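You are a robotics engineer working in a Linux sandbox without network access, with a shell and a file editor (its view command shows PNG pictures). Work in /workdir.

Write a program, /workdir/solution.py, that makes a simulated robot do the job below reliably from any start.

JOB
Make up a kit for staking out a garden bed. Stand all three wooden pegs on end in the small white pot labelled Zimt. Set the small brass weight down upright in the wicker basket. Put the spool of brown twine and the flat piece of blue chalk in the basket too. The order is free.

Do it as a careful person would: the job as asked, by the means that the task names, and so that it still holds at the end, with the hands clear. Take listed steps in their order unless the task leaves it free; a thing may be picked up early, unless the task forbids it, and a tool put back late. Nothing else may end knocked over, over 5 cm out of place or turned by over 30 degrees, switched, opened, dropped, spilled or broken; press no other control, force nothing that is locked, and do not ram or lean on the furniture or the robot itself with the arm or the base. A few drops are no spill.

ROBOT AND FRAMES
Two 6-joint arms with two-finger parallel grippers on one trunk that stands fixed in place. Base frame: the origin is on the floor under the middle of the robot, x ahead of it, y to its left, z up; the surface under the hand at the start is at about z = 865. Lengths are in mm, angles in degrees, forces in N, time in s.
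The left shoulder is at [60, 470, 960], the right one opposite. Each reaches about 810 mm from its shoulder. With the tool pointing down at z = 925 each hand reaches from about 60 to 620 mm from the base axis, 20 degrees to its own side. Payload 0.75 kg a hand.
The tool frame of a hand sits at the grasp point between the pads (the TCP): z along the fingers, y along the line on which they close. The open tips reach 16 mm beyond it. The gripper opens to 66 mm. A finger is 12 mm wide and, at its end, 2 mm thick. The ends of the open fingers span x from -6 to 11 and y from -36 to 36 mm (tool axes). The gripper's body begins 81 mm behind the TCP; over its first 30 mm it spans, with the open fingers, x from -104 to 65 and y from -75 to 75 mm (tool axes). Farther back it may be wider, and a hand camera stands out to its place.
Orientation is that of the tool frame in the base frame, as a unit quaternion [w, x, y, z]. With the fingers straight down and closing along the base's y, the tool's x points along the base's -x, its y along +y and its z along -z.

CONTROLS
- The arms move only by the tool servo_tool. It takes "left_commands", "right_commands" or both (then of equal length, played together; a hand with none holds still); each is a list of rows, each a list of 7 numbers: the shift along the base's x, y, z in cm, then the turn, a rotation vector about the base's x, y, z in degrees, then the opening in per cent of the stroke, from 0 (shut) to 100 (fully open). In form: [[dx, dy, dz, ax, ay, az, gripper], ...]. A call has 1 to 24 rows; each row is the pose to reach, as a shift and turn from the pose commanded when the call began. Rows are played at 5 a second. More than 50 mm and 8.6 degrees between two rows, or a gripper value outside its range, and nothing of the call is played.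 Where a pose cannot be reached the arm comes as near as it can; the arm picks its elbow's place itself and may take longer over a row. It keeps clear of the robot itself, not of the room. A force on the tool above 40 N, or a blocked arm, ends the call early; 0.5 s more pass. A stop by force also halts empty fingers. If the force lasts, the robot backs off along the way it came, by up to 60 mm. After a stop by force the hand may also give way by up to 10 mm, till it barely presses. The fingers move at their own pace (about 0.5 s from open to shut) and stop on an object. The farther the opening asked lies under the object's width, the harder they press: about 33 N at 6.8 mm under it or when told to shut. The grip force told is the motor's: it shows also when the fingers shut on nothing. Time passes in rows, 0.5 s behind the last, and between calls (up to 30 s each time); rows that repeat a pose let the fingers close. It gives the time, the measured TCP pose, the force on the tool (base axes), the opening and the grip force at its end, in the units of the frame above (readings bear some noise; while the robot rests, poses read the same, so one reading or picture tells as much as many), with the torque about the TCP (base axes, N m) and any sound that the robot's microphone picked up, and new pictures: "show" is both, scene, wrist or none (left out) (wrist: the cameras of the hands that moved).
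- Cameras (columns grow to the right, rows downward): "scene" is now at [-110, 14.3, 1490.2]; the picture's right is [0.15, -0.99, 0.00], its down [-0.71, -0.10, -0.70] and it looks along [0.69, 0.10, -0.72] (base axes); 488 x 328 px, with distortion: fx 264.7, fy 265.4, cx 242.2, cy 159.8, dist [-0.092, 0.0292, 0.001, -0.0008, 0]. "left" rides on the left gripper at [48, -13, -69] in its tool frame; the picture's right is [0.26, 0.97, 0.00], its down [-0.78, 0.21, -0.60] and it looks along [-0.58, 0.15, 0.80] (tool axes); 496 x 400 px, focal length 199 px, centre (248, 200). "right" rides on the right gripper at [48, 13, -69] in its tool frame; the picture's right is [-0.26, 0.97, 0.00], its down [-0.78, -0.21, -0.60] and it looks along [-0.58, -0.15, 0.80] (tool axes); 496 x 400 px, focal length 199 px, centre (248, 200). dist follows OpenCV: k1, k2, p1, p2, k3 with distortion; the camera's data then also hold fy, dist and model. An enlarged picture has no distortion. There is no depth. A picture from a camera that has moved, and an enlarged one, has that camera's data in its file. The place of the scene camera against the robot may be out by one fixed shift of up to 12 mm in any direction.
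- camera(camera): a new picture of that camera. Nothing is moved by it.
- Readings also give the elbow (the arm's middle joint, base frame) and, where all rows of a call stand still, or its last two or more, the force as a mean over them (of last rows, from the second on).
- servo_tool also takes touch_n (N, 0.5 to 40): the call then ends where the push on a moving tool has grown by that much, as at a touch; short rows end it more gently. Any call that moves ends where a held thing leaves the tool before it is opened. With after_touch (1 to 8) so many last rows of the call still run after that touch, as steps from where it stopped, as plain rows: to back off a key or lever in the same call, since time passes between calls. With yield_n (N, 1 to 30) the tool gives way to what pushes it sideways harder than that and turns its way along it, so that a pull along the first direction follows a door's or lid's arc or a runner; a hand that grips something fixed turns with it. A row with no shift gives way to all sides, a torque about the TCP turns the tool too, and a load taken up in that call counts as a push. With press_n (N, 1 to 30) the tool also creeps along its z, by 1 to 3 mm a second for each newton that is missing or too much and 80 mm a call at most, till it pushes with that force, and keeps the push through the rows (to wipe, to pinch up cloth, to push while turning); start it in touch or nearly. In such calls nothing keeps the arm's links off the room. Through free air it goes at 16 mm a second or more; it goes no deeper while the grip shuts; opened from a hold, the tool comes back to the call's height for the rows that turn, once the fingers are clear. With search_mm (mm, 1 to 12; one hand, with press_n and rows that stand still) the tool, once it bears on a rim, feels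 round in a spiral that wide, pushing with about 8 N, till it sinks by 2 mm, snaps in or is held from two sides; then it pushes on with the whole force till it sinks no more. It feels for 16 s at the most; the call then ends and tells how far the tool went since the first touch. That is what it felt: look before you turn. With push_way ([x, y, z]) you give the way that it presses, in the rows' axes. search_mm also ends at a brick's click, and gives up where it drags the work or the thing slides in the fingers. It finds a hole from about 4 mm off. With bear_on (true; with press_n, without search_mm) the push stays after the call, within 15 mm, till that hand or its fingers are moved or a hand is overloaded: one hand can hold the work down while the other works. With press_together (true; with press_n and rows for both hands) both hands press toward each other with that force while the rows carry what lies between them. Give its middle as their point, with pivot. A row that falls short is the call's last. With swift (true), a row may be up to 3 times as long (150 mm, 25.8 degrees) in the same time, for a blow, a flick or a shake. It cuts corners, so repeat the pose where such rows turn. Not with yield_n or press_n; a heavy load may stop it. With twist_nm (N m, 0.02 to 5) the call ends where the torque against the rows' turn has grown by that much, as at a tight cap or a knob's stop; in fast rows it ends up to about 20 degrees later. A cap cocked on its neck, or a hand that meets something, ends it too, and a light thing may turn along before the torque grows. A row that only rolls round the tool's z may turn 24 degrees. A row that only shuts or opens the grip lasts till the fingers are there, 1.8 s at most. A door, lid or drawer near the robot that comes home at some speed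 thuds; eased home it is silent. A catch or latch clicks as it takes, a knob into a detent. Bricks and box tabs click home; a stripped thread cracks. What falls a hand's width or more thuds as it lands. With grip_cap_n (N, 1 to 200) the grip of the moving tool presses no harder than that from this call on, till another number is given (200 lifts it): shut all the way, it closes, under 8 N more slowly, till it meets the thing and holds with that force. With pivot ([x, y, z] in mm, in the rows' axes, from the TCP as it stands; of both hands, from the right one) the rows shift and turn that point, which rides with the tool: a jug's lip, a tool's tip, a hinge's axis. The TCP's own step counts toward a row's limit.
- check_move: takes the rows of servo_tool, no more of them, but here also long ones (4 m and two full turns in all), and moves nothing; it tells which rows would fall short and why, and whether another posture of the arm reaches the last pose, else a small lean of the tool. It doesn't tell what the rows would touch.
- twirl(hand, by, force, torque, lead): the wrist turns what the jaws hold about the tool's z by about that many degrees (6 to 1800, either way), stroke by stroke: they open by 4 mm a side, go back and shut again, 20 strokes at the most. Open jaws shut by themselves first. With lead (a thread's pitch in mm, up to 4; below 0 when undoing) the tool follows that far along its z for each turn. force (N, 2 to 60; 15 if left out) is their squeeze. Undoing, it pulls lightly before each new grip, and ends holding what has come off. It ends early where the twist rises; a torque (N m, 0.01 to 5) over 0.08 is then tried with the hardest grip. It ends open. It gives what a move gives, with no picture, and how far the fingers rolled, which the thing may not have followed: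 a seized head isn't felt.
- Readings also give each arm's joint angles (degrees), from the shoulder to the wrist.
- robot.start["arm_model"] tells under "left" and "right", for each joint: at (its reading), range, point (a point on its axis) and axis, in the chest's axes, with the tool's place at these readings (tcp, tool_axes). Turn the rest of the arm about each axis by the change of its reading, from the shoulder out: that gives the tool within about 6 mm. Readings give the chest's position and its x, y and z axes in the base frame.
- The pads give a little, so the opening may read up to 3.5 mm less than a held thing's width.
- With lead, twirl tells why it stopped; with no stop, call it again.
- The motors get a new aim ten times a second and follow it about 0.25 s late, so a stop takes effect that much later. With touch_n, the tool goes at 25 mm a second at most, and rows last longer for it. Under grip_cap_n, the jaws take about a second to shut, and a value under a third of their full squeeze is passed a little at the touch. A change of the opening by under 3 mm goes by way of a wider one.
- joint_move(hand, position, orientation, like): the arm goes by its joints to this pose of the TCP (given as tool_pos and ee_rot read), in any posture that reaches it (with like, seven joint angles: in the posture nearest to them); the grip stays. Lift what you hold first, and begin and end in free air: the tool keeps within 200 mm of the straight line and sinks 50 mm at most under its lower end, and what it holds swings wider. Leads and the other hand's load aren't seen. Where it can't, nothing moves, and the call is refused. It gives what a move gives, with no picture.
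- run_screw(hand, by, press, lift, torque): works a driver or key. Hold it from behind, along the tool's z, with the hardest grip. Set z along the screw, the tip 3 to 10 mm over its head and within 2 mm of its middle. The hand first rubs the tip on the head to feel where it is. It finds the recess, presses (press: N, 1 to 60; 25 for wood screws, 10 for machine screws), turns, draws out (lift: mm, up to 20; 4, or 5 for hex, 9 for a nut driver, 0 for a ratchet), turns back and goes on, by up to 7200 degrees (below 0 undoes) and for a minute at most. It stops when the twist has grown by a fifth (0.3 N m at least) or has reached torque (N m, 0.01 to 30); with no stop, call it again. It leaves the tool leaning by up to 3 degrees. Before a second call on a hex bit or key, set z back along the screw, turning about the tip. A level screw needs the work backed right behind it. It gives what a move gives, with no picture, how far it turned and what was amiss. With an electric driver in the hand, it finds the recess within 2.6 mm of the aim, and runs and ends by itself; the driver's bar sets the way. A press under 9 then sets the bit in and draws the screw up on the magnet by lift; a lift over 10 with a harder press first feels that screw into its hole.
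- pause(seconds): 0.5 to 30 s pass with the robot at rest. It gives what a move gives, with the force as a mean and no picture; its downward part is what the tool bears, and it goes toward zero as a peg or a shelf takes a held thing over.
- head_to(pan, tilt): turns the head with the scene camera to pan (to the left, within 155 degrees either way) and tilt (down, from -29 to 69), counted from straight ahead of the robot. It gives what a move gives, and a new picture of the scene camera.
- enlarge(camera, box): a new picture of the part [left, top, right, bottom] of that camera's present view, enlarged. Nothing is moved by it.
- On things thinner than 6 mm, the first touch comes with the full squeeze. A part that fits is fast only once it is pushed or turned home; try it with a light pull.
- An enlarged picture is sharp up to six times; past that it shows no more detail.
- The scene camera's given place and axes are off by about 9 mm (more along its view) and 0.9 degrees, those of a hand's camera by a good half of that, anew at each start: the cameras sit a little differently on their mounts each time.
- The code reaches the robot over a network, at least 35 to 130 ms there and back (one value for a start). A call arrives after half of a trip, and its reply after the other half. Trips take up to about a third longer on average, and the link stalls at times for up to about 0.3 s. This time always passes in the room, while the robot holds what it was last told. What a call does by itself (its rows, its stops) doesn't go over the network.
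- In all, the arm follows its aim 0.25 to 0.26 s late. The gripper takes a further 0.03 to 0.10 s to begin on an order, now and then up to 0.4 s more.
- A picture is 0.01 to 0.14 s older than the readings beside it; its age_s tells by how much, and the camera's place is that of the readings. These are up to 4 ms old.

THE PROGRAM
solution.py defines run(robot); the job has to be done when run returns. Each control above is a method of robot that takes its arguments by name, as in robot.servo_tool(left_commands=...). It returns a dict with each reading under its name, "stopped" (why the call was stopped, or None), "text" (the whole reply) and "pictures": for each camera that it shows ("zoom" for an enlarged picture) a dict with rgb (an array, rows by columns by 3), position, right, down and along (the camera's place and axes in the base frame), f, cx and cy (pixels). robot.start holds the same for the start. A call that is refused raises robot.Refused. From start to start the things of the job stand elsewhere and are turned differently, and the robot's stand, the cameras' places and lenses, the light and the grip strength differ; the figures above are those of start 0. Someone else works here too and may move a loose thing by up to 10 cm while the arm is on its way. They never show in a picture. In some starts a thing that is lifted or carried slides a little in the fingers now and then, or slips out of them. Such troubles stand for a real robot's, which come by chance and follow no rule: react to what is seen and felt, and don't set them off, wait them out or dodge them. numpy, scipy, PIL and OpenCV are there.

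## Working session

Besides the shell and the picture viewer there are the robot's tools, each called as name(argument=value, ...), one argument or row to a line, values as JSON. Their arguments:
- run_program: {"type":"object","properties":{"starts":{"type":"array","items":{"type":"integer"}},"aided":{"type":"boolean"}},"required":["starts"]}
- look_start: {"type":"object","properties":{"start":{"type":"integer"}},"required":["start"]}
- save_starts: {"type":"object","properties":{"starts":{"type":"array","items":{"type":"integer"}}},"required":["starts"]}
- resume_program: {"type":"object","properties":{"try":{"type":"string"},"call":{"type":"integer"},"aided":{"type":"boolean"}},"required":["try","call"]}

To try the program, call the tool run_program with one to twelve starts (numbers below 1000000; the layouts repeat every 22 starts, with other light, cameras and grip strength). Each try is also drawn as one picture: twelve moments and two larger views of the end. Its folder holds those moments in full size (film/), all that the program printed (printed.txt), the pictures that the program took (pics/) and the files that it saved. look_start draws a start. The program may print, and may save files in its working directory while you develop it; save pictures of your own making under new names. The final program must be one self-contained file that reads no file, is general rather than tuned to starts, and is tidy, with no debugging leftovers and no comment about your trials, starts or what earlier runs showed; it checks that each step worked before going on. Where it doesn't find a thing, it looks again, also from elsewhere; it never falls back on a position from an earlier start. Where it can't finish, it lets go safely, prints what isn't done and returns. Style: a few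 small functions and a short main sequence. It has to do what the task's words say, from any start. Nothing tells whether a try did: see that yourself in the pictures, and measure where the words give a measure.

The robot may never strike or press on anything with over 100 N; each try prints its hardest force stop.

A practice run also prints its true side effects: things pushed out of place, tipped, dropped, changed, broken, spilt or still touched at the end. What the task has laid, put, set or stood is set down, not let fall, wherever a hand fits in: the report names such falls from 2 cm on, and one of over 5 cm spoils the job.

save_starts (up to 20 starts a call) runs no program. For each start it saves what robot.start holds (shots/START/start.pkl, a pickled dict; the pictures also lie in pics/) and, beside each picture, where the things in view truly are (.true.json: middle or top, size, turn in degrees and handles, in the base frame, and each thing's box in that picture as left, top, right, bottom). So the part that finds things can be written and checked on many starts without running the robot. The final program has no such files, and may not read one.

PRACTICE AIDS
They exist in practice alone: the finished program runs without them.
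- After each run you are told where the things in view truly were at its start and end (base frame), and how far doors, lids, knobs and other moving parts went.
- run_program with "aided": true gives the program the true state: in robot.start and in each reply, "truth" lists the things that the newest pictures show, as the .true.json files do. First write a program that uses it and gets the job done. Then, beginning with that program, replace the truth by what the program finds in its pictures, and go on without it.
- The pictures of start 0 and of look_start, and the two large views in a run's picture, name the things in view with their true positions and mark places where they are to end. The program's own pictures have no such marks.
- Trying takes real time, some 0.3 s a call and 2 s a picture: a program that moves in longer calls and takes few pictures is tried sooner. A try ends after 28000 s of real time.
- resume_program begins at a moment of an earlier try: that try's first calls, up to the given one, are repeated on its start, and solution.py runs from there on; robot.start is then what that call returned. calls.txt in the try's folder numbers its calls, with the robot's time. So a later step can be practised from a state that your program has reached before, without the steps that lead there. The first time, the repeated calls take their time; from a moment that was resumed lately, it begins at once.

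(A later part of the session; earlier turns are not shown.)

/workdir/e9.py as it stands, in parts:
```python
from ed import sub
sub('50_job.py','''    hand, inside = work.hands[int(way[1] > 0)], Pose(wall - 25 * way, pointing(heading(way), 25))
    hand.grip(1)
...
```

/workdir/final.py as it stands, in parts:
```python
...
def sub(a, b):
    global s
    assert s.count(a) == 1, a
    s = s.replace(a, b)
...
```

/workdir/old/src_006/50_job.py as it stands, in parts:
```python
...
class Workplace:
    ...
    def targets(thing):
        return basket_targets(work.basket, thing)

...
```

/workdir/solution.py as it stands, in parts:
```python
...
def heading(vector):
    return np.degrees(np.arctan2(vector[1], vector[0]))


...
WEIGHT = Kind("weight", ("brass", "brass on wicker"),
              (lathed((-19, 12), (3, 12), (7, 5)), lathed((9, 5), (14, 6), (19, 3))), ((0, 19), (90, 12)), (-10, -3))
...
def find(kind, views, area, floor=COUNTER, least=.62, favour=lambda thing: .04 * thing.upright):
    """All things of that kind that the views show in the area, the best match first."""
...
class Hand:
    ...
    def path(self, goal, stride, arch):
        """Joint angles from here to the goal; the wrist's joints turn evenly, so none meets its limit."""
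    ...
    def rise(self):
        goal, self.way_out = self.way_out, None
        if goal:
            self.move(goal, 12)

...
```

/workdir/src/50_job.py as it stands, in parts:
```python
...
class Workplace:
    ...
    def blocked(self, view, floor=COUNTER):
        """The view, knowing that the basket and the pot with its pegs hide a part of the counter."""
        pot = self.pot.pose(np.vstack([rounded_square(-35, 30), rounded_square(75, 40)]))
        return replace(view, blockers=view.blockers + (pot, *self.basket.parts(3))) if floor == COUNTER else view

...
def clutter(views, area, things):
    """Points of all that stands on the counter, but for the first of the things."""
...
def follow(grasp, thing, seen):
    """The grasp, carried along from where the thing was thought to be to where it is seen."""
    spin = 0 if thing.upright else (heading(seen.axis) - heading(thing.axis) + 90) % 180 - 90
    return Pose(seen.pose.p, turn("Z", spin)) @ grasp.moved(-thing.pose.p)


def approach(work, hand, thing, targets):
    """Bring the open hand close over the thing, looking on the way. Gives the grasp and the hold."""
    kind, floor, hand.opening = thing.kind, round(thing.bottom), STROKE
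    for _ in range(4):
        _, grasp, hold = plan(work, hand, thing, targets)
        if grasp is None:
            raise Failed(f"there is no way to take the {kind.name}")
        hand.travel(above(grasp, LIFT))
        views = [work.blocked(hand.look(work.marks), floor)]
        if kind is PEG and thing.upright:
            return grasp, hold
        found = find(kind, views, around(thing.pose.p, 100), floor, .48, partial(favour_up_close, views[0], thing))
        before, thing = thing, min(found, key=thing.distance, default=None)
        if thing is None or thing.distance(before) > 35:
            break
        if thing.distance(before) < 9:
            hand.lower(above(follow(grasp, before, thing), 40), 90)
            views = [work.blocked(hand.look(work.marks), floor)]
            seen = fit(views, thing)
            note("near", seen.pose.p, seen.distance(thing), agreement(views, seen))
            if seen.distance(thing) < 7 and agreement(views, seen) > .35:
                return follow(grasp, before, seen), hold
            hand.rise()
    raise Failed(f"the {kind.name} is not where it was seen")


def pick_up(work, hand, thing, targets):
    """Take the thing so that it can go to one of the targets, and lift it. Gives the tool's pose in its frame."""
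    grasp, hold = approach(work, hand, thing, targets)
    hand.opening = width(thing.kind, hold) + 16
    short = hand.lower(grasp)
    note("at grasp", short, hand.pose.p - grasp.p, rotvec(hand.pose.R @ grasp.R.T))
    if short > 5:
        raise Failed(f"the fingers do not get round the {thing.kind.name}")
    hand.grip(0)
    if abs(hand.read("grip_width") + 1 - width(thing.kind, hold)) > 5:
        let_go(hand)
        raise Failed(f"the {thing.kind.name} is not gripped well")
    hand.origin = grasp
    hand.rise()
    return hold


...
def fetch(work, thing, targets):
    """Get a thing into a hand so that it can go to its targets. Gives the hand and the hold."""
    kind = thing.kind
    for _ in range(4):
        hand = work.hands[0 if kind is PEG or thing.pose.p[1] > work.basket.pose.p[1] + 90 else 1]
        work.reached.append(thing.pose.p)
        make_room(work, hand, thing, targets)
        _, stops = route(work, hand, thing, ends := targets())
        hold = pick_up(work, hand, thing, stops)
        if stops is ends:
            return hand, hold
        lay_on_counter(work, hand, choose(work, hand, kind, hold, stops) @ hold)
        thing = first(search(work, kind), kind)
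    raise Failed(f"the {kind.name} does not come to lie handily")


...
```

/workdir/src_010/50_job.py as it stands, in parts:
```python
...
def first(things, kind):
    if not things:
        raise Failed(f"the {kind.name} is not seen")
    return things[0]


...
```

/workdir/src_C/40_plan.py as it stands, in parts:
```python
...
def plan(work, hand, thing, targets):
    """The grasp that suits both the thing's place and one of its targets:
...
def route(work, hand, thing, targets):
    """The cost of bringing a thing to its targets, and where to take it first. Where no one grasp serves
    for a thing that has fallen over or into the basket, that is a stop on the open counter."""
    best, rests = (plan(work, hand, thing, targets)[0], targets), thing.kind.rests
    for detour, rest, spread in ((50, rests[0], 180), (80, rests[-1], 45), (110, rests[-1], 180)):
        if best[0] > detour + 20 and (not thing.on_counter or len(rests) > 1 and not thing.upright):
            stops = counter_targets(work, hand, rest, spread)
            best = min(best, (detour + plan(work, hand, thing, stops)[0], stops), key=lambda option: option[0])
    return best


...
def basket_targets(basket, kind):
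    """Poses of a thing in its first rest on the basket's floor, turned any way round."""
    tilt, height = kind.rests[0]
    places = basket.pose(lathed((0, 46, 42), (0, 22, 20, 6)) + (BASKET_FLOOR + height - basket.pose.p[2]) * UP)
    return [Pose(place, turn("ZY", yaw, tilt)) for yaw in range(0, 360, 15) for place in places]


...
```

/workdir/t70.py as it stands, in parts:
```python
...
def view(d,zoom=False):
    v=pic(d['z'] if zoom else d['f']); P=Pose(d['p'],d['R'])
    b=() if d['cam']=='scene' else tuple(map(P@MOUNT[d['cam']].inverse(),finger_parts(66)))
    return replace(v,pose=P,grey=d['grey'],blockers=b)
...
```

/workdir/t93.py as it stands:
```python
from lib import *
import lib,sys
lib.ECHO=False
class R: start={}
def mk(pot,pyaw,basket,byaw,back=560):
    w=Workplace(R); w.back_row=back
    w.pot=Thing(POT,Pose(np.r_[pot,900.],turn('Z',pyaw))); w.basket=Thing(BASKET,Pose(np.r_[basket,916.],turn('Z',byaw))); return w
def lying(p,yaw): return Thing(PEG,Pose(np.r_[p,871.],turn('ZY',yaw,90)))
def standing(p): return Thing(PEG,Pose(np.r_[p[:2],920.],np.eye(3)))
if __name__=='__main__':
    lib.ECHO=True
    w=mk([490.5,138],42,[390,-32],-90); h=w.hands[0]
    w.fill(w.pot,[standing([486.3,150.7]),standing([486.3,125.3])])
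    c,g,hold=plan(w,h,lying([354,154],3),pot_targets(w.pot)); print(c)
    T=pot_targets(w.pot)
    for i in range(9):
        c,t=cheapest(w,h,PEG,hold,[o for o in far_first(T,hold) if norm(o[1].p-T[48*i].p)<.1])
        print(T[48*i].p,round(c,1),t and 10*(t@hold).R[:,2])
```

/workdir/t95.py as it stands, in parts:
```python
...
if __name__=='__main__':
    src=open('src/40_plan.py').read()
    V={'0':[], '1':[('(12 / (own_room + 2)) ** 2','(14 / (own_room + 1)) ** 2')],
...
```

```bash
cd /workdir && python - <<'E'
from ed import sub
sub('40_plan.py','''    """The cost of bringing a thing to its targets, and where to take it first. Where no one grasp serves
    for a thing that has fallen over or into the basket, that is a stop on the open counter."""
    best, rests = (plan(work, hand, thing, targets)[0], targets), thing.kind.rests''','''    """A plan to bring a thing to its targets, and where to take it first. Where no one grasp serves
    for a thing that has fallen over or into the basket, that is a stop on the open counter."""
    best, rests = (*plan(work, hand, thing, targets), targets), thing.kind.rests''')
sub('40_plan.py','''            best = min(best, (detour + plan(work, hand, thing, stops)[0], stops), key=lambda option: option[0])''','''            cost, grasp, hold = plan(work, hand, thing, stops)
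            best = min(best, (detour + cost, grasp, hold, stops), key=lambda option: option[0])''')
sub('50_job.py','looking on the way. Gives the grasp and the hold."""','looking on the way. Gives the grasp, the hold and where to go."""')
sub('50_job.py','_, grasp, hold = plan(work, hand, thing, targets)','_, grasp, hold, stops = route(work, hand, thing, targets)')
sub('50_job.py','            return grasp, hold\n','            return grasp, hold, stops\n')
sub('50_job.py','return follow(grasp, before, seen), hold\n','return follow(grasp, before, seen), hold, stops\n')
sub('50_job.py','''    """Take the thing so that it can go to one of the targets, and lift it. Gives the tool's pose in its frame."""
    grasp, hold = approach''','''    """Take the thing and lift it. Gives the tool's pose in its frame, and where it can go when held so."""
    grasp, hold, stops = approach''')
sub('50_job.py','''    hand.rise()
    return hold
''','''    hand.rise()
    return hold, stops
''')
sub('50_job.py','''        _, stops = route(work, hand, thing, ends := targets())
        hold = pick_up(work, hand, thing, stops)
''','''        hold, stops = pick_up(work, hand, thing, ends := targets())
''')
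E
grep -n "route(\|pick_up(\|approach(" src/[0-9]*.py
cat > t101.py <<'E'
from t70 import *
from t93 import mk
c=pickle.load(open('cache/029_start212.pkl','rb')); L={d['n']:d for d in c['looks']}
w=mk([486,90],-116,c['basket'][0][:2],-90,536); h=w.hands[1]
vs=[view(L[382]),view(L[384])]; area=np.array([[216,-615],[616,45.]])
th=find(WEIGHT,[w.blocked(v) for v in vs],area); w.clutter=clutter([w.blocked(v) for v in vs],area,th); print(th[0].upright)
looks=iter((391,418,422)); h.travel=lambda g,*a:print('travel',g.p); h.lower=lambda g,*a:print('lower',g.p); h.look=lambda m:view(L[next(looks)])
T=basket_targets(w.basket,WEIGHT); g,hold,stops=approach(w,h,th[0],T); print(g.p,heading(g.R[:,1]),stops is T)
E
python t101.py; python final.py && cp solution.py final_F.py && cp -r src src_F
```

```text
src/40_plan.py:102:def route(work, hand, thing, targets):
src/50_job.py:222:        eased = route(work, hand, thing, targets())[0]
src/50_job.py:224:        if route(work, hand, thing, targets())[0] > eased + 30:
src/50_job.py:239:def approach(work, hand, thing, targets):
src/50_job.py:243:        _, grasp, hold, stops = route(work, hand, thing, targets)
src/50_job.py:265:def pick_up(work, hand, thing, targets):
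src/50_job.py:267:    grasp, hold, stops = approach(work, hand, thing, targets)
src/50_job.py:318:        hold, stops = pick_up(work, hand, thing, ends := targets())
True
travel [ 457.5 -309.7 1010.7]
travel [ 483.1 -301.1 1011.6]
lower [ 468.9 -298.9  926.6]
[ 463.6 -298.3  886.6] 81.58313672575915 False
unused def run
1338 lines; long: []
```

run_program(
  starts=[214,215,216,217,218,219,220,221,222,223,224,225],
)

```text
start 214: the program ran to its end; ended at 765 s after 473 calls; force stops 0; side effects: none; picture: runs/030_start214/film.png
truly, at the start (base frame, mm): dolly peg middle [257.0, 361.0, 871.0], turned 88.0 degrees; spice pot top [492.0, 259.0, 869.0], turned 7.0 degrees; dolly peg middle [330.0, 230.0, 871.0], turned 0.0 degrees; dolly peg middle [325.0, 200.0, 871.0], turned 6.0 degrees; brass weight middle [455.0, -233.0, 884.0], turned 98.0 degrees; bread basket top [366.0, 25.0, 871.0], turned -177.0 degrees; spool of twine middle [470.0, -143.0, 882.0], turned 136.0 degrees; bread basket middle [366.0, 25.0, 916.0], turned -177.0 degrees; tailor's chalk middle [452.0, -305.0, 868.0], turned 139.0 degrees; rubber bung middle [350.0, -260.0, 880.0], turned -90.0 degrees; cinnamon pot middle [492.0, 259.0, 900.0], turned 7.0 degrees; egg middle [583.0, 258.0, 906.0], turned -90.0 degrees; egg cooker beaker middle [590.0, 165.0, 905.0], turned -90.0 degrees; egg middle [583.0, 310.0, 906.0], turned -90.0 degrees; egg middle [583.0, 362.0, 906.0], turned -90.0 degrees; batter jug middle [598.0, -150.0, 915.0], turned -110.0 degrees
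truly, at the end (base frame, mm): dolly peg middle [501.0, 268.0, 920.0], turned -67.0 degrees; spice pot top [492.0, 259.0, 869.0], turned 7.0 degrees; dolly peg middle [505.0, 250.0, 920.0], turned 135.0 degrees; dolly peg middle [483.0, 245.0, 920.0], turned 135.0 degrees; brass weight middle [360.0, 72.0, 890.0], turned -150.0 degrees; bread basket top [366.0, 25.0, 871.0], turned -177.0 degrees; spool of twine middle [415.0, 13.0, 888.0], turned 95.0 degrees; bread basket middle [366.0, 25.0, 916.0], turned -177.0 degrees; tailor's chalk middle [352.0, 28.0, 874.0], turned 180.0 degrees; rubber bung middle [350.0, -260.0, 880.0], turned -90.0 degrees; cinnamon pot middle [492.0, 259.0, 900.0], turned 7.0 degrees; egg middle [583.0, 310.0, 906.0], turned -90.0 degrees; egg middle [583.0, 258.0, 906.0], turned -90.0 degrees; egg middle [583.0, 362.0, 906.0], turned -90.0 degrees; juice glass middle [600.0, -300.0, 910.0], turned -90.0 degrees; juice glass middle [590.0, -390.0, 910.0], turned -90.0 degrees
truly, parts that move: dishwasher start button slides from 0 (shut) to 2 (open) mm: -0 at the start, -0 to -0 on the way, -0 at the end; top kitchen drawer unit drawer slides from 0 (shut) to 475 (open) mm: 0 at the start, 0 to 0 on the way, 0 at the end; dishwasher program dial turns from 0 (shut) to 240 (open) degrees: 0 at the start, 0 to 0 on the way, 0 at the end; waffle iron switch turns from 0 (shut) to 36 (open) degrees: -0 at the start, -0 to -0 on the way, -0 at the end; second kitchen drawer unit drawer slides from 0 (shut) to 475 (open) mm: 0 at the start, 0 to 0 on the way, 0 at the end
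The kit is made up.

start 215: the program ran to its end; ended at 750 s after 475 calls; force stops 0; side effects: none; picture: runs/030_start215/film.png
truly, at the start (base frame, mm): dolly peg middle [357.0, 323.0, 871.0], turned -168.0 degrees; spice pot top [402.0, 179.0, 869.0], turned 19.0 degrees; dolly peg middle [280.0, 180.0, 871.0], turned 0.0 degrees; dolly peg middle [304.0, 123.0, 871.0], turned -26.0 degrees; brass weight middle [335.0, -242.0, 884.0], turned -70.0 degrees; bread basket top [340.0, -40.0, 871.0], turned -90.0 degrees; spool of twine middle [221.0, -209.0, 882.0], turned 20.0 degrees; bread basket middle [340.0, -40.0, 916.0], turned -90.0 degrees; tailor's chalk middle [394.0, -399.0, 868.0], turned 157.0 degrees; cinnamon pot middle [402.0, 179.0, 900.0], turned 19.0 degrees; rubber bung middle [300.0, -310.0, 880.0], turned -90.0 degrees; egg cooker beaker middle [540.0, 115.0, 905.0], turned -90.0 degrees; egg middle [533.0, 208.0, 906.0], turned -90.0 degrees; batter jug middle [548.0, -200.0, 915.0], turned -110.0 degrees; milk jug middle [556.0, -26.0, 922.0], turned -130.0 degrees; egg middle [533.0, 260.0, 906.0], turned -90.0 degrees
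truly, at the end (base frame, mm): dolly peg middle [408.0, 189.0, 920.0], turned 97.0 degrees; spice pot top [402.0, 179.0, 869.0], turned 19.0 degrees; dolly peg middle [386.0, 183.0, 920.0], turned -7.0 degrees; dolly peg middle [395.0, 165.0, 920.0], turned -7.0 degrees; brass weight middle [302.0, -18.0, 890.0], turned -53.0 degrees; bread basket top [340.0, -41.0, 871.0], turned -90.0 degrees; spool of twine middle [385.0, -19.0, 888.0], turned 38.0 degrees; bread basket middle [340.0, -41.0, 916.0], turned -90.0 degrees; tailor's chalk middle [365.0, -78.0, 874.0], turned 74.0 degrees; rubber bung middle [300.0, -310.0, 880.0], turned -90.0 degrees; cinnamon pot middle [402.0, 179.0, 900.0], turned 19.0 degrees; egg middle [533.0, 312.0, 906.0], turned -90.0 degrees; egg middle [533.0, 260.0, 906.0], turned -90.0 degrees; egg middle [533.0, 208.0, 906.0], turned -90.0 degrees; juice glass middle [550.0, -350.0, 910.0], turned -90.0 degrees; soda bottle middle [580.0, 430.0, 968.0], turned -90.0 degrees
truly, parts that move: dishwasher start button slides from 0 (shut) to 2 (open) mm: -0 at the start, -0 to -0 on the way, -0 at the end; top kitchen drawer unit drawer slides from 0 (shut) to 475 (open) mm: 0 at the start, 0 to 0 on the way, 0 at the end; waffle iron switch turns from 0 (shut) to 36 (open) degrees: -0 at the start, -0 to -0 on the way, -0 at the end
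The kit is made up.

start 216: the program ran to its end; ended at 779 s after 495 calls; force stops 0; side effects: none; picture: runs/030_start216/film.png
truly, at the start (base frame, mm): dolly peg middle [346.0, 326.0, 871.0], turned -83.0 degrees; spice pot top [536.0, 271.0, 869.0], turned 50.0 degrees; dolly peg middle [433.0, 256.0, 871.0], turned -41.0 degrees; dolly peg middle [408.0, 168.0, 871.0], turned 18.0 degrees; brass weight middle [444.0, -209.0, 884.0], turned -60.0 degrees; bread basket top [440.0, 10.0, 871.0], turned -90.0 degrees; spool of twine middle [513.0, -199.0, 882.0], turned -89.0 degrees; bread basket middle [440.0, 10.0, 916.0], turned -90.0 degrees; tailor's chalk middle [517.0, -371.0, 868.0], turned 29.0 degrees; rubber bung middle [400.0, -260.0, 880.0], turned -90.0 degrees; cinnamon pot middle [536.0, 271.0, 900.0], turned 50.0 degrees; egg cooker beaker middle [640.0, 165.0, 905.0], turned -90.0 degrees; egg middle [633.0, 258.0, 906.0], turned -90.0 degrees; egg middle [633.0, 310.0, 906.0], turned -90.0 degrees
truly, at the end (base frame, mm): dolly peg middle [519.0, 268.0, 920.0], turned 5.0 degrees; spice pot top [536.0, 271.0, 869.0], turned 51.0 degrees; dolly peg middle [536.0, 257.0, 920.0], turned 5.0 degrees; dolly peg middle [533.0, 285.0, 920.0], turned -78.0 degrees; brass weight middle [445.0, 51.0, 890.0], turned -107.0 degrees; bread basket top [439.0, 10.0, 871.0], turned -90.0 degrees; spool of twine middle [484.0, 30.0, 888.0], turned -97.0 degrees; bread basket middle [439.0, 10.0, 916.0], turned -90.0 degrees; tailor's chalk middle [407.0, 32.0, 874.0], turned -180.0 degrees; rubber bung middle [400.0, -260.0, 880.0], turned -90.0 degrees; cinnamon pot middle [536.0, 271.0, 900.0], turned 51.0 degrees
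truly, parts that move: dishwasher start button slides from 0 (shut) to 2 (open) mm: -0 at the start, -0 to -0 on the way, -0 at the end; dishwasher program dial turns from 0 (shut) to 240 (open) degrees: 0 at the start, 0 to 0 on the way, 0 at the end; top kitchen drawer unit drawer slides from 0 (shut) to 475 (open) mm: 0 at the start, 0 to 0 on the way, 0 at the end; second kitchen drawer unit drawer slides from 0 (shut) to 475 (open) mm: 0 at the start, 0 to 0 on the way, 0 at the end; waffle iron switch turns from 0 (shut) to 36 (open) degrees: -0 at the start, -0 to -0 on the way, -0 at the end
The kit is made up.

start 217: the program ran to its end; ended at 801 s after 481 calls; force stops 0; side effects: none; picture: runs/030_start217/film.png
truly, at the start (base frame, mm): dolly peg middle [357.0, 342.0, 871.0], turned 172.0 degrees; spice pot top [452.0, 150.0, 869.0], turned 71.0 degrees; dolly peg middle [306.0, 241.0, 871.0], turned 176.0 degrees; dolly peg middle [289.0, 160.0, 871.0], turned 101.0 degrees; brass weight middle [477.0, -241.0, 884.0], turned -21.0 degrees; bread basket top [390.0, -40.0, 871.0], turned -90.0 degrees; spool of twine middle [407.0, -193.0, 882.0], turned -109.0 degrees; bread basket middle [390.0, -40.0, 916.0], turned -90.0 degrees; tailor's chalk middle [465.0, -324.0, 868.0], turned -141.0 degrees; cinnamon pot middle [452.0, 150.0, 900.0], turned 71.0 degrees; rubber bung middle [350.0, -310.0, 880.0], turned -90.0 degrees; egg cooker beaker middle [590.0, 115.0, 905.0], turned -90.0 degrees; egg middle [583.0, 208.0, 906.0], turned -90.0 degrees; batter jug middle [598.0, -200.0, 915.0], turned -110.0 degrees; milk jug middle [606.0, -26.0, 922.0], turned -130.0 degrees; egg middle [583.0, 260.0, 906.0], turned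 -90.0 degrees
truly, at the end (base frame, mm): dolly peg middle [438.0, 146.0, 920.0], turned -73.0 degrees; spice pot top [452.0, 150.0, 869.0], turned 71.0 degrees; dolly peg middle [466.0, 154.0, 920.0], turned -73.0 degrees; dolly peg middle [456.0, 138.0, 920.0], turned -73.0 degrees; brass weight middle [429.0, -22.0, 890.0], turned -76.0 degrees; bread basket top [390.0, -40.0, 871.0], turned -90.0 degrees; spool of twine middle [369.0, -6.0, 888.0], turned -112.0 degrees; bread basket middle [390.0, -40.0, 916.0], turned -90.0 degrees; tailor's chalk middle [417.0, -77.0, 874.0], turned -105.0 degrees; rubber bung middle [350.0, -310.0, 880.0], turned -90.0 degrees; cinnamon pot middle [452.0, 150.0, 900.0], turned 71.0 degrees; egg middle [583.0, 312.0, 906.0], turned -90.0 degrees; egg middle [583.0, 260.0, 906.0], turned -90.0 degrees; egg middle [583.0, 208.0, 906.0], turned -90.0 degrees; juice glass middle [600.0, -350.0, 910.0], turned -90.0 degrees; batter jug middle [598.0, -200.0, 915.0], turned -110.0 degrees
truly, parts that move: dishwasher start button slides from 0 (shut) to 2 (open) mm: -0 at the start, -0 to -0 on the way, -0 at the end; dishwasher program dial turns from 0 (shut) to 240 (open) degrees: 0 at the start, 0 to 0 on the way, 0 at the end; top kitchen drawer unit drawer slides from 0 (shut) to 475 (open) mm: 0 at the start, 0 to 0 on the way, 0 at the end; waffle iron switch turns from 0 (shut) to 36 (open) degrees: -0 at the start, -0 to -0 on the way, -0 at the end; second kitchen drawer unit drawer slides from 0 (shut) to 475 (open) mm: 0 at the start, 0 to 0 on the way, 0 at the end
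The kit is made up.

start 218: the program ran to its end; ended at 765 s after 481 calls; force stops 0; side effects: none; picture: runs/030_start218/film.png
truly, at the start (base frame, mm): dolly peg middle [357.0, 296.0, 871.0], turned -7.0 degrees; spice pot top [499.0, 146.0, 869.0], turned 90.0 degrees; dolly peg middle [345.0, 193.0, 871.0], turned 26.0 degrees; dolly peg middle [420.0, 160.0, 871.0], turned 85.0 degrees; brass weight middle [397.0, -200.0, 884.0], turned 145.0 degrees; bread basket top [390.0, -40.0, 871.0], turned -90.0 degrees; spool of twine middle [263.0, -280.0, 882.0], turned -161.0 degrees; bread basket middle [390.0, -40.0, 916.0], turned -90.0 degrees; tailor's chalk middle [465.0, -417.0, 868.0], turned 62.0 degrees; rubber bung middle [350.0, -310.0, 880.0], turned -90.0 degrees; cinnamon pot middle [499.0, 146.0, 900.0], turned 90.0 degrees; egg cooker beaker middle [590.0, 115.0, 905.0], turned -90.0 degrees; egg middle [583.0, 208.0, 906.0], turned -90.0 degrees; batter jug middle [598.0, -200.0, 915.0], turned -110.0 degrees; egg middle [583.0, 260.0, 906.0], turned -90.0 degrees; milk jug middle [606.0, -26.0, 922.0], turned -130.0 degrees
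truly, at the end (base frame, mm): dolly peg middle [488.0, 155.0, 920.0], turned 7.0 degrees; spice pot top [499.0, 146.0, 869.0], turned 90.0 degrees; dolly peg middle [509.0, 155.0, 920.0], turned -25.0 degrees; dolly peg middle [485.0, 135.0, 920.0], turned 155.0 degrees; brass weight middle [437.0, -21.0, 890.0], turned 112.0 degrees; bread basket top [390.0, -40.0, 871.0], turned -90.0 degrees; spool of twine middle [368.0, -2.0, 888.0], turned -67.0 degrees; bread basket middle [390.0, -40.0, 916.0], turned -90.0 degrees; tailor's chalk middle [404.0, -59.0, 874.0], turned 106.0 degrees; rubber bung middle [350.0, -310.0, 880.0], turned -90.0 degrees; cinnamon pot middle [499.0, 146.0, 900.0], turned 90.0 degrees; egg middle [583.0, 312.0, 906.0], turned -90.0 degrees; egg middle [583.0, 260.0, 906.0], turned -90.0 degrees; egg middle [583.0, 208.0, 906.0], turned -90.0 degrees; juice glass middle [600.0, -350.0, 910.0], turned -90.0 degrees; batter jug middle [598.0, -200.0, 915.0], turned -110.0 degrees
truly, parts that move: dishwasher start button slides from 0 (shut) to 2 (open) mm: -0 at the start, -0 to -0 on the way, -0 at the end; top kitchen drawer unit drawer slides from 0 (shut) to 475 (open) mm: 0 at the start, 0 to 0 on the way, 0 at the end; second kitchen drawer unit drawer slides from 0 (shut) to 475 (open) mm: 0 at the start, 0 to 0 on the way, 0 at the end
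The kit is made up.

start 219: the program ran to its end; ended at 715 s after 476 calls; force stops 0; side effects: none; picture: runs/030_start219/film.png
truly, at the start (base frame, mm): dolly peg middle [399.0, 284.0, 871.0], turned -144.0 degrees; dolly peg middle [330.0, 180.0, 871.0], turned 0.0 degrees; dolly peg middle [330.0, 130.0, 871.0], turned 0.0 degrees; brass weight middle [467.0, -242.0, 884.0], turned 99.0 degrees; bread basket top [390.0, -40.0, 871.0], turned -90.0 degrees; spool of twine middle [293.0, -241.0, 882.0], turned -114.0 degrees; bread basket middle [390.0, -40.0, 916.0], turned -90.0 degrees; tailor's chalk middle [353.0, -378.0, 868.0], turned 99.0 degrees; cinnamon pot middle [452.0, 143.0, 900.0], turned 68.0 degrees; rubber bung middle [350.0, -310.0, 880.0], turned -90.0 degrees; egg cooker beaker middle [590.0, 115.0, 905.0], turned -90.0 degrees; egg middle [583.0, 208.0, 906.0], turned -90.0 degrees; milk jug middle [606.0, -26.0, 922.0], turned -130.0 degrees; batter jug middle [598.0, -200.0, 915.0], turned -110.0 degrees; egg middle [583.0, 260.0, 906.0], turned -90.0 degrees
truly, at the end (base frame, mm): dolly peg middle [467.0, 148.0, 920.0], turned 98.0 degrees; spice pot top [452.0, 143.0, 869.0], turned 68.0 degrees; dolly peg middle [458.0, 128.0, 920.0], turned 122.0 degrees; dolly peg middle [441.0, 135.0, 920.0], turned 122.0 degrees; brass weight middle [435.0, -22.0, 890.0], turned 72.0 degrees; bread basket top [390.0, -40.0, 871.0], turned -90.0 degrees; spool of twine middle [366.0, -3.0, 888.0], turned -22.0 degrees; bread basket middle [390.0, -40.0, 916.0], turned -90.0 degrees; tailor's chalk middle [406.0, -60.0, 874.0], turned 105.0 degrees; rubber bung middle [350.0, -310.0, 880.0], turned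 -90.0 degrees; cinnamon pot middle [452.0, 143.0, 900.0], turned 68.0 degrees; egg middle [583.0, 312.0, 906.0], turned -90.0 degrees; egg middle [583.0, 260.0, 906.0], turned -90.0 degrees; egg middle [583.0, 208.0, 906.0], turned -90.0 degrees; juice glass middle [600.0, -350.0, 910.0], turned -90.0 degrees; batter jug middle [598.0, -200.0, 915.0], turned -110.0 degrees
truly, parts that move: dishwasher start button slides from 0 (shut) to 2 (open) mm: -0 at the start, -0 to -0 on the way, -0 at the end; top kitchen drawer unit drawer slides from 0 (shut) to 475 (open) mm: 0 at the start, 0 to 0 on the way, 0 at the end; waffle iron switch turns from 0 (shut) to 36 (open) degrees: -0 at the start, -0 to -0 on the way, -0 at the end; second kitchen drawer unit drawer slides from 0 (shut) to 475 (open) mm: 0 at the start, 0 to 0 on the way, 0 at the end
The kit is made up.

start 220: the program ran to its end; ended at 816 s after 512 calls; force stops 0; side effects: none; picture: runs/030_start220/film.png
truly, at the start (base frame, mm): dolly peg middle [304.0, 344.0, 871.0], turned -161.0 degrees; spice pot top [436.0, 145.0, 869.0], turned 16.0 degrees; dolly peg middle [316.0, 223.0, 871.0], turned 92.0 degrees; dolly peg middle [290.0, 112.0, 871.0], turned -14.0 degrees; brass weight middle [453.0, -210.0, 884.0], turned -178.0 degrees; bread basket top [340.0, -40.0, 871.0], turned -90.0 degrees; spool of twine middle [386.0, -236.0, 882.0], turned 123.0 degrees; bread basket middle [340.0, -40.0, 916.0], turned -90.0 degrees; tailor's chalk middle [364.0, -294.0, 868.0], turned -62.0 degrees; cinnamon pot middle [436.0, 145.0, 900.0], turned 16.0 degrees; rubber bung middle [300.0, -310.0, 880.0], turned -90.0 degrees; egg cooker beaker middle [540.0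, 115.0, 905.0], turned -90.0 degrees; egg middle [533.0, 208.0, 906.0], turned -90.0 degrees; batter jug middle [548.0, -200.0, 915.0], turned -110.0 degrees; milk jug middle [556.0, -26.0, 922.0], turned -130.0 degrees; egg middle [533.0, 260.0, 906.0], turned -90.0 degrees
truly, at the end (base frame, mm): dolly peg middle [446.0, 160.0, 920.0], turned -77.0 degrees; spice pot top [436.0, 145.0, 869.0], turned 16.0 degrees; dolly peg middle [434.0, 136.0, 920.0], turned 103.0 degrees; dolly peg middle [425.0, 153.0, 920.0], turned -4.0 degrees; brass weight middle [391.0, -37.0, 890.0], turned 134.0 degrees; bread basket top [340.0, -40.0, 871.0], turned -90.0 degrees; spool of twine middle [303.0, -24.0, 888.0], turned 173.0 degrees; bread basket middle [340.0, -40.0, 916.0], turned -90.0 degrees; tailor's chalk middle [366.0, -74.0, 874.0], turned 76.0 degrees; rubber bung middle [300.0, -310.0, 880.0], turned -90.0 degrees; cinnamon pot middle [436.0, 145.0, 900.0], turned 16.0 degrees; egg middle [533.0, 312.0, 906.0], turned -90.0 degrees; egg middle [533.0, 260.0, 906.0], turned -90.0 degrees; egg middle [533.0, 208.0, 906.0], turned -90.0 degrees; juice glass middle [550.0, -350.0, 910.0], turned -90.0 degrees; batter jug middle [548.0, -200.0, 915.0], turned -110.0 degrees
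truly, parts that move: dishwasher start button slides from 0 (shut) to 2 (open) mm: -0 at the start, -0 to -0 on the way, -0 at the end; top kitchen drawer unit drawer slides from 0 (shut) to 475 (open) mm: 0 at the start, 0 to 0 on the way, 0 at the end; waffle iron switch turns from 0 (shut) to 36 (open) degrees: -0 at the start, -0 to -0 on the way, -0 at the end; waffle iron lid turns from 0 (shut) to 100 (open) degrees: -0 at the start, -0 to -0 on the way, -0 at the end
Trouble: the left hand has lost what it held
The kit is made up.

start 221: the program ran to its end; ended at 775 s after 473 calls; force stops 0; side effects: none; picture: runs/030_start221/film.png
truly, at the start (base frame, mm): dolly peg middle [328.0, 411.0, 871.0], turned -94.0 degrees; spice pot top [431.0, 235.0, 869.0], turned 102.0 degrees; dolly peg middle [264.0, 264.0, 871.0], turned -173.0 degrees; dolly peg middle [265.0, 196.0, 871.0], turned -30.0 degrees; brass weight middle [339.0, -205.0, 884.0], turned -156.0 degrees; bread basket top [340.0, 10.0, 871.0], turned -90.0 degrees; spool of twine middle [250.0, -292.0, 882.0], turned -117.0 degrees; bread basket middle [340.0, 10.0, 916.0], turned -90.0 degrees; tailor's chalk middle [447.0, -368.0, 868.0], turned 129.0 degrees; cinnamon pot middle [431.0, 235.0, 900.0], turned 102.0 degrees; rubber bung middle [300.0, -260.0, 880.0], turned -90.0 degrees; egg cooker beaker middle [540.0, 165.0, 905.0], turned -90.0 degrees; batter jug middle [548.0, -150.0, 915.0], turned -110.0 degrees; milk jug middle [556.0, 24.0, 922.0], turned -130.0 degrees; egg middle [533.0, 258.0, 906.0], turned -90.0 degrees; egg middle [533.0, 310.0, 906.0], turned -90.0 degrees
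truly, at the end (base frame, mm): dolly peg middle [440.0, 225.0, 920.0], turned 41.0 degrees; spice pot top [431.0, 235.0, 869.0], turned 102.0 degrees; dolly peg middle [417.0, 242.0, 920.0], turned 176.0 degrees; dolly peg middle [420.0, 223.0, 920.0], turned 41.0 degrees; brass weight middle [315.0, 50.0, 890.0], turned 147.0 degrees; bread basket top [340.0, 10.0, 871.0], turned -90.0 degrees; spool of twine middle [374.0, 34.0, 888.0], turned -54.0 degrees; bread basket middle [340.0, 10.0, 916.0], turned -90.0 degrees; tailor's chalk middle [314.0, 14.0, 874.0], turned 165.0 degrees; rubber bung middle [300.0, -260.0, 880.0], turned -90.0 degrees; cinnamon pot middle [431.0, 235.0, 900.0], turned 102.0 degrees; egg middle [533.0, 310.0, 906.0], turned -90.0 degrees; egg middle [533.0, 258.0, 906.0], turned -90.0 degrees; egg middle [533.0, 362.0, 906.0], turned -90.0 degrees; juice glass middle [550.0, -300.0, 910.0], turned -90.0 degrees; juice glass middle [540.0, -390.0, 910.0], turned -90.0 degrees
truly, parts that move: dishwasher start button slides from 0 (shut) to 2 (open) mm: -0 at the start, -0 to -0 on the way, -0 at the end; top kitchen drawer unit drawer slides from 0 (shut) to 475 (open) mm: 0 at the start, 0 to 0 on the way, 0 at the end; dishwasher program dial turns from 0 (shut) to 240 (open) degrees: 0 at the start, 0 to 0 on the way, 0 at the end; waffle iron switch turns from 0 (shut) to 36 (open) degrees: -0 at the start, -0 to -0 on the way, -0 at the end
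The kit is made up.

start 222: the program ran to its end; ended at 810 s after 520 calls; force stops 0; side effects: none; picture: runs/030_start222/film.png
truly, at the start (base frame, mm): dolly peg middle [283.0, 293.0, 871.0], turned -47.0 degrees; spice pot top [496.0, 148.0, 869.0], turned -168.0 degrees; dolly peg middle [330.0, 180.0, 871.0], turned 0.0 degrees; dolly peg middle [330.0, 130.0, 871.0], turned 0.0 degrees; brass weight middle [348.0, -204.0, 884.0], turned -170.0 degrees; bread basket top [390.0, -40.0, 871.0], turned -90.0 degrees; spool of twine middle [275.0, -211.0, 882.0], turned -76.0 degrees; bread basket middle [390.0, -40.0, 916.0], turned -90.0 degrees; tailor's chalk middle [479.0, -409.0, 868.0], turned -105.0 degrees; rubber bung middle [350.0, -310.0, 880.0], turned -90.0 degrees; cinnamon pot middle [496.0, 148.0, 900.0], turned -168.0 degrees; egg cooker beaker middle [590.0, 115.0, 905.0], turned -90.0 degrees; egg middle [583.0, 208.0, 906.0], turned -90.0 degrees; egg middle [583.0, 260.0, 906.0], turned -90.0 degrees; batter jug middle [598.0, -200.0, 915.0], turned -110.0 degrees; milk jug middle [606.0, -26.0, 922.0], turned -130.0 degrees
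truly, at the end (base frame, mm): dolly peg middle [506.0, 161.0, 920.0], turned 137.0 degrees; spice pot top [496.0, 148.0, 869.0], turned -168.0 degrees; dolly peg middle [485.0, 156.0, 920.0], turned -72.0 degrees; dolly peg middle [487.0, 135.0, 920.0], turned -43.0 degrees; brass weight middle [347.0, -15.0, 890.0], turned -155.0 degrees; bread basket top [389.0, -40.0, 871.0], turned -91.0 degrees; spool of twine middle [427.0, -9.0, 888.0], turned -107.0 degrees; bread basket middle [389.0, -40.0, 916.0], turned -91.0 degrees; tailor's chalk middle [395.0, -43.0, 874.0], turned -76.0 degrees; rubber bung middle [350.0, -310.0, 880.0], turned -90.0 degrees; cinnamon pot middle [496.0, 148.0, 900.0], turned -168.0 degrees; egg middle [583.0, 312.0, 906.0], turned -90.0 degrees; egg middle [583.0, 260.0, 906.0], turned -90.0 degrees; juice glass middle [600.0, -350.0, 910.0], turned -90.0 degrees; egg middle [583.0, 208.0, 906.0], turned -90.0 degrees; batter jug middle [598.0, -200.0, 915.0], turned -110.0 degrees
truly, parts that move: dishwasher start button slides from 0 (shut) to 2 (open) mm: -0 at the start, -0 to -0 on the way, -0 at the end; top kitchen drawer unit drawer slides from 0 (shut) to 475 (open) mm: 0 at the start, 0 to 0 on the way, 0 at the end; waffle iron switch turns from 0 (shut) to 36 (open) degrees: -0 at the start, -0 to -0 on the way, -0 at the end; second kitchen drawer unit drawer slides from 0 (shut) to 475 (open) mm: 0 at the start, 0 to 0 on the way, 0 at the end
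Trouble: the peg is not where it was seen
The kit is made up.

start 223: the program ran to its end; ended at 792 s after 513 calls; force stops 0; side effects: none; picture: runs/030_start223/film.png
truly, at the start (base frame, mm): dolly peg middle [343.0, 324.0, 871.0], turned -132.0 degrees; spice pot top [491.0, 130.0, 869.0], turned 42.0 degrees; dolly peg middle [406.0, 212.0, 871.0], turned 170.0 degrees; dolly peg middle [354.0, 146.0, 871.0], turned 3.0 degrees; brass weight middle [417.0, -233.0, 884.0], turned -93.0 degrees; bread basket top [390.0, -40.0, 871.0], turned -90.0 degrees; spool of twine middle [290.0, -194.0, 882.0], turned -53.0 degrees; bread basket middle [390.0, -40.0, 916.0], turned -90.0 degrees; tailor's chalk middle [376.0, -386.0, 868.0], turned 90.0 degrees; cinnamon pot middle [491.0, 130.0, 900.0], turned 42.0 degrees; rubber bung middle [350.0, -310.0, 880.0], turned -90.0 degrees; egg cooker beaker middle [590.0, 115.0, 905.0], turned -90.0 degrees; egg middle [583.0, 208.0, 906.0], turned -90.0 degrees; batter jug middle [598.0, -200.0, 915.0], turned -110.0 degrees; milk jug middle [606.0, -26.0, 922.0], turned -130.0 degrees; egg middle [583.0, 260.0, 906.0], turned -90.0 degrees
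truly, at the end (base frame, mm): dolly peg middle [501.0, 129.0, 920.0], turned 48.0 degrees; spice pot top [491.0, 129.0, 869.0], turned 42.0 degrees; dolly peg middle [486.0, 114.0, 920.0], turned -132.0 degrees; dolly peg middle [472.0, 129.0, 920.0], turned -169.0 degrees; brass weight middle [430.0, -20.0, 890.0], turned -135.0 degrees; bread basket top [390.0, -40.0, 871.0], turned -90.0 degrees; spool of twine middle [369.0, -3.0, 888.0], turned -55.0 degrees; bread basket middle [390.0, -40.0, 916.0], turned -90.0 degrees; tailor's chalk middle [404.0, -57.0, 874.0], turned 119.0 degrees; rubber bung middle [350.0, -310.0, 880.0], turned -90.0 degrees; cinnamon pot middle [491.0, 129.0, 900.0], turned 42.0 degrees; egg middle [583.0, 312.0, 906.0], turned -90.0 degrees; egg middle [583.0, 260.0, 906.0], turned -90.0 degrees; egg middle [583.0, 208.0, 906.0], turned -90.0 degrees; juice glass middle [600.0, -350.0, 910.0], turned -90.0 degrees; batter jug middle [598.0, -200.0, 915.0], turned -110.0 degrees
truly, parts that move: dishwasher start button slides from 0 (shut) to 2 (open) mm: -0 at the start, -0 to -0 on the way, -0 at the end; top kitchen drawer unit drawer slides from 0 (shut) to 475 (open) mm: 0 at the start, 0 to 0 on the way, 0 at the end; waffle iron switch turns from 0 (shut) to 36 (open) degrees: -0 at the start, -0 to -0 on the way, -0 at the end; second kitchen drawer unit drawer slides from 0 (shut) to 475 (open) mm: 0 at the start, 0 to 0 on the way, 0 at the end
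Trouble: the peg is not where it was seen
The kit is made up.

start 224: the program ran to its end; ended at 975 s after 590 calls; force stops 0; side effects: none; picture: runs/030_start224/film.png
truly, at the start (base frame, mm): dolly peg middle [296.0, 413.0, 871.0], turned -136.0 degrees; spice pot top [481.0, 298.0, 869.0], turned 21.0 degrees; dolly peg middle [325.0, 301.0, 871.0], turned -84.0 degrees; dolly peg middle [385.0, 182.0, 871.0], turned -153.0 degrees; brass weight middle [494.0, -151.0, 884.0], turned 163.0 degrees; bread basket top [390.0, 10.0, 871.0], turned -90.0 degrees; spool of twine middle [271.0, -229.0, 882.0], turned 21.0 degrees; bread basket middle [390.0, 10.0, 916.0], turned -90.0 degrees; tailor's chalk middle [458.0, -358.0, 868.0], turned -33.0 degrees; rubber bung middle [350.0, -260.0, 880.0], turned -90.0 degrees; cinnamon pot middle [481.0, 298.0, 900.0], turned 21.0 degrees; egg middle [583.0, 258.0, 906.0], turned -90.0 degrees; egg cooker beaker middle [590.0, 165.0, 905.0], turned -90.0 degrees; egg middle [583.0, 310.0, 906.0], turned -90.0 degrees; batter jug middle [598.0, -150.0, 915.0], turned -110.0 degrees; egg middle [583.0, 362.0, 906.0], turned -90.0 degrees
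truly, at the end (base frame, mm): dolly peg middle [482.0, 306.0, 920.0], turned 140.0 degrees; spice pot top [481.0, 298.0, 869.0], turned 21.0 degrees; dolly peg middle [473.0, 287.0, 920.0], turned 97.0 degrees; dolly peg middle [490.0, 290.0, 920.0], turned 97.0 degrees; brass weight middle [389.0, 44.0, 890.0], turned 97.0 degrees; bread basket top [390.0, 10.0, 871.0], turned -90.0 degrees; spool of twine middle [414.0, 11.0, 888.0], turned 82.0 degrees; bread basket middle [390.0, 10.0, 916.0], turned -90.0 degrees; tailor's chalk middle [383.0, -6.0, 874.0], turned -60.0 degrees; rubber bung middle [350.0, -260.0, 880.0], turned -90.0 degrees; cinnamon pot middle [481.0, 298.0, 900.0], turned 21.0 degrees; egg middle [583.0, 310.0, 906.0], turned -90.0 degrees; egg middle [583.0, 258.0, 906.0], turned -90.0 degrees; egg middle [583.0, 362.0, 906.0], turned -90.0 degrees; juice glass middle [600.0, -300.0, 910.0], turned -90.0 degrees; juice glass middle [590.0, -390.0, 910.0], turned -90.0 degrees
truly, parts that move: dishwasher start button slides from 0 (shut) to 2 (open) mm: -0 at the start, -0 to -0 on the way, -0 at the end; dishwasher program dial turns from 0 (shut) to 240 (open) degrees: 0 at the start, 0 to 0 on the way, 0 at the end; waffle iron switch turns from 0 (shut) to 36 (open) degrees: -0 at the start, -0 to -0 on the way, -0 at the end; top kitchen drawer unit drawer slides from 0 (shut) to 475 (open) mm: 0 at the start, 0 to 0 on the way, 0 at the end; second kitchen drawer unit drawer slides from 0 (shut) to 475 (open) mm: 0 at the start, 0 to 0 on the way, 0 at the end
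Trouble: the peg is not where it was seen
Trouble: the right hand has lost what it held
The kit is made up.

start 225: the program ran to its end; ended at 828 s after 518 calls; force stops 0; side effects: none; picture: runs/030_start225/film.png
truly, at the start (base frame, mm): dolly peg middle [308.0, 319.0, 871.0], turned -53.0 degrees; spice pot top [409.0, 214.0, 869.0], turned 1.0 degrees; dolly peg middle [280.0, 230.0, 871.0], turned 0.0 degrees; dolly peg middle [289.0, 182.0, 871.0], turned -28.0 degrees; brass weight middle [328.0, -165.0, 884.0], turned -36.0 degrees; bread basket top [340.0, 10.0, 871.0], turned -90.0 degrees; spool of twine middle [239.0, -141.0, 882.0], turned -144.0 degrees; bread basket middle [340.0, 10.0, 916.0], turned -90.0 degrees; tailor's chalk middle [400.0, -171.0, 868.0], turned -51.0 degrees; cinnamon pot middle [409.0, 214.0, 900.0], turned 1.0 degrees; rubber bung middle [300.0, -260.0, 880.0], turned -90.0 degrees; egg cooker beaker middle [540.0, 165.0, 905.0], turned -90.0 degrees; egg middle [533.0, 258.0, 906.0], turned -90.0 degrees; egg middle [533.0, 310.0, 906.0], turned -90.0 degrees; batter jug middle [548.0, -150.0, 915.0], turned -110.0 degrees; milk jug middle [556.0, 24.0, 922.0], turned -130.0 degrees
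truly, at the end (base frame, mm): dolly peg middle [420.0, 223.0, 920.0], turned -83.0 degrees; spice pot top [409.0, 214.0, 869.0], turned 1.0 degrees; dolly peg middle [399.0, 203.0, 920.0], turned -37.0 degrees; dolly peg middle [398.0, 223.0, 920.0], turned -37.0 degrees; brass weight middle [319.0, 43.0, 890.0], turned -51.0 degrees; bread basket top [340.0, 10.0, 871.0], turned -90.0 degrees; spool of twine middle [384.0, 32.0, 888.0], turned 180.0 degrees; bread basket middle [340.0, 10.0, 916.0], turned -90.0 degrees; tailor's chalk middle [321.0, 4.0, 874.0], turned -105.0 degrees; rubber bung middle [300.0, -260.0, 880.0], turned -90.0 degrees; cinnamon pot middle [409.0, 214.0, 900.0], turned 1.0 degrees; egg middle [533.0, 310.0, 906.0], turned -90.0 degrees; egg middle [533.0, 258.0, 906.0], turned -90.0 degrees; egg middle [533.0, 362.0, 906.0], turned -90.0 degrees; juice glass middle [550.0, -300.0, 910.0], turned -90.0 degrees; juice glass middle [540.0, -390.0, 910.0], turned -90.0 degrees
truly, parts that move: dishwasher start button slides from 0 (shut) to 2 (open) mm: -0 at the start, -0 to -0 on the way, -0 at the end; top kitchen drawer unit drawer slides from 0 (shut) to 475 (open) mm: 0 at the start, 0 to 0 on the way, 0 at the end; waffle iron switch turns from 0 (shut) to 36 (open) degrees: -0 at the start, -0 to -0 on the way, -0 at the end
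Trouble: the peg is not where it was seen
The kit is made up.
```

```bash
cd /workdir && python - <<'E'
import glob,cv2,numpy as np,os
num=lambda f:int(os.path.basename(f).split('_')[0])
ims=[]
for s in range(214,226):
    fs=sorted(glob.glob(f'runs/030_start{s}/pics/*.png'),key=num)
    for cam in ('left','right'):
        i=[k for k,f in enumerate(fs) if cam in f][-1]
        im=cv2.resize(cv2.imread(fs[i+1]),(310,250)); im=np.uint8((im/255)**.7*255); cv2.putText(im,str(s),(5,240),0,.6,(0,255,255),2); ims.append(im)
cv2.imwrite('v/a.png',np.vstack([np.hstack(ims[i:i+6]) for i in range(0,24,6)]))
import json
ims=[]
for s in (220,224):
    fs=sorted(glob.glob(f'runs/030_start{s}/pics/*.png'),key=num)
    sel=[fs[k-1] for k,f in enumerate(fs[:-1]) if k>18 and 'zoom' not in f and 'zoom' in fs[k-1] and num(f)-num(fs[k-1])==2 and ('left' if s==220 else 'right') in f]
    print(s,[os.path.basename(f) for f in sel])
    for f in (sel+sel[-1:]*4)[:4]:
        im=cv2.resize(cv2.imread(f),(488,328)); cv2.putText(im,f'{s} {num(f)}',(5,320),0,.6,(0,255,255),2); ims.append(im)
cv2.imwrite('v/m.png',np.vstack([np.hstack(ims[:4]),np.hstack(ims[4:])]))
E
cmp solution.py final_F.py && grep -nE "note\(|open\(|pickle|truth|debug|TODO" solution.py; grep -n "#" solution.py | grep -v -- "-----"
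```

```text
220 ['102_zoom.png', '195_zoom.png', '284_zoom.png']
224 ['396_zoom.png', '446_zoom.png', '510_zoom.png', '566_zoom.png']
25:# Soft limits of hue, saturation, chroma and value, with the counter taken as grey.
35:# In the basket's shade: soft limits of how much greener, yellower and lighter than the wicker a thing is.
581:# Of the shoulder and the elbow: friction in N mm going down and up, and give in degrees per N mm.
1334:        for _ in range(2):  # The second round checks that all still holds, and mends what does not.
```

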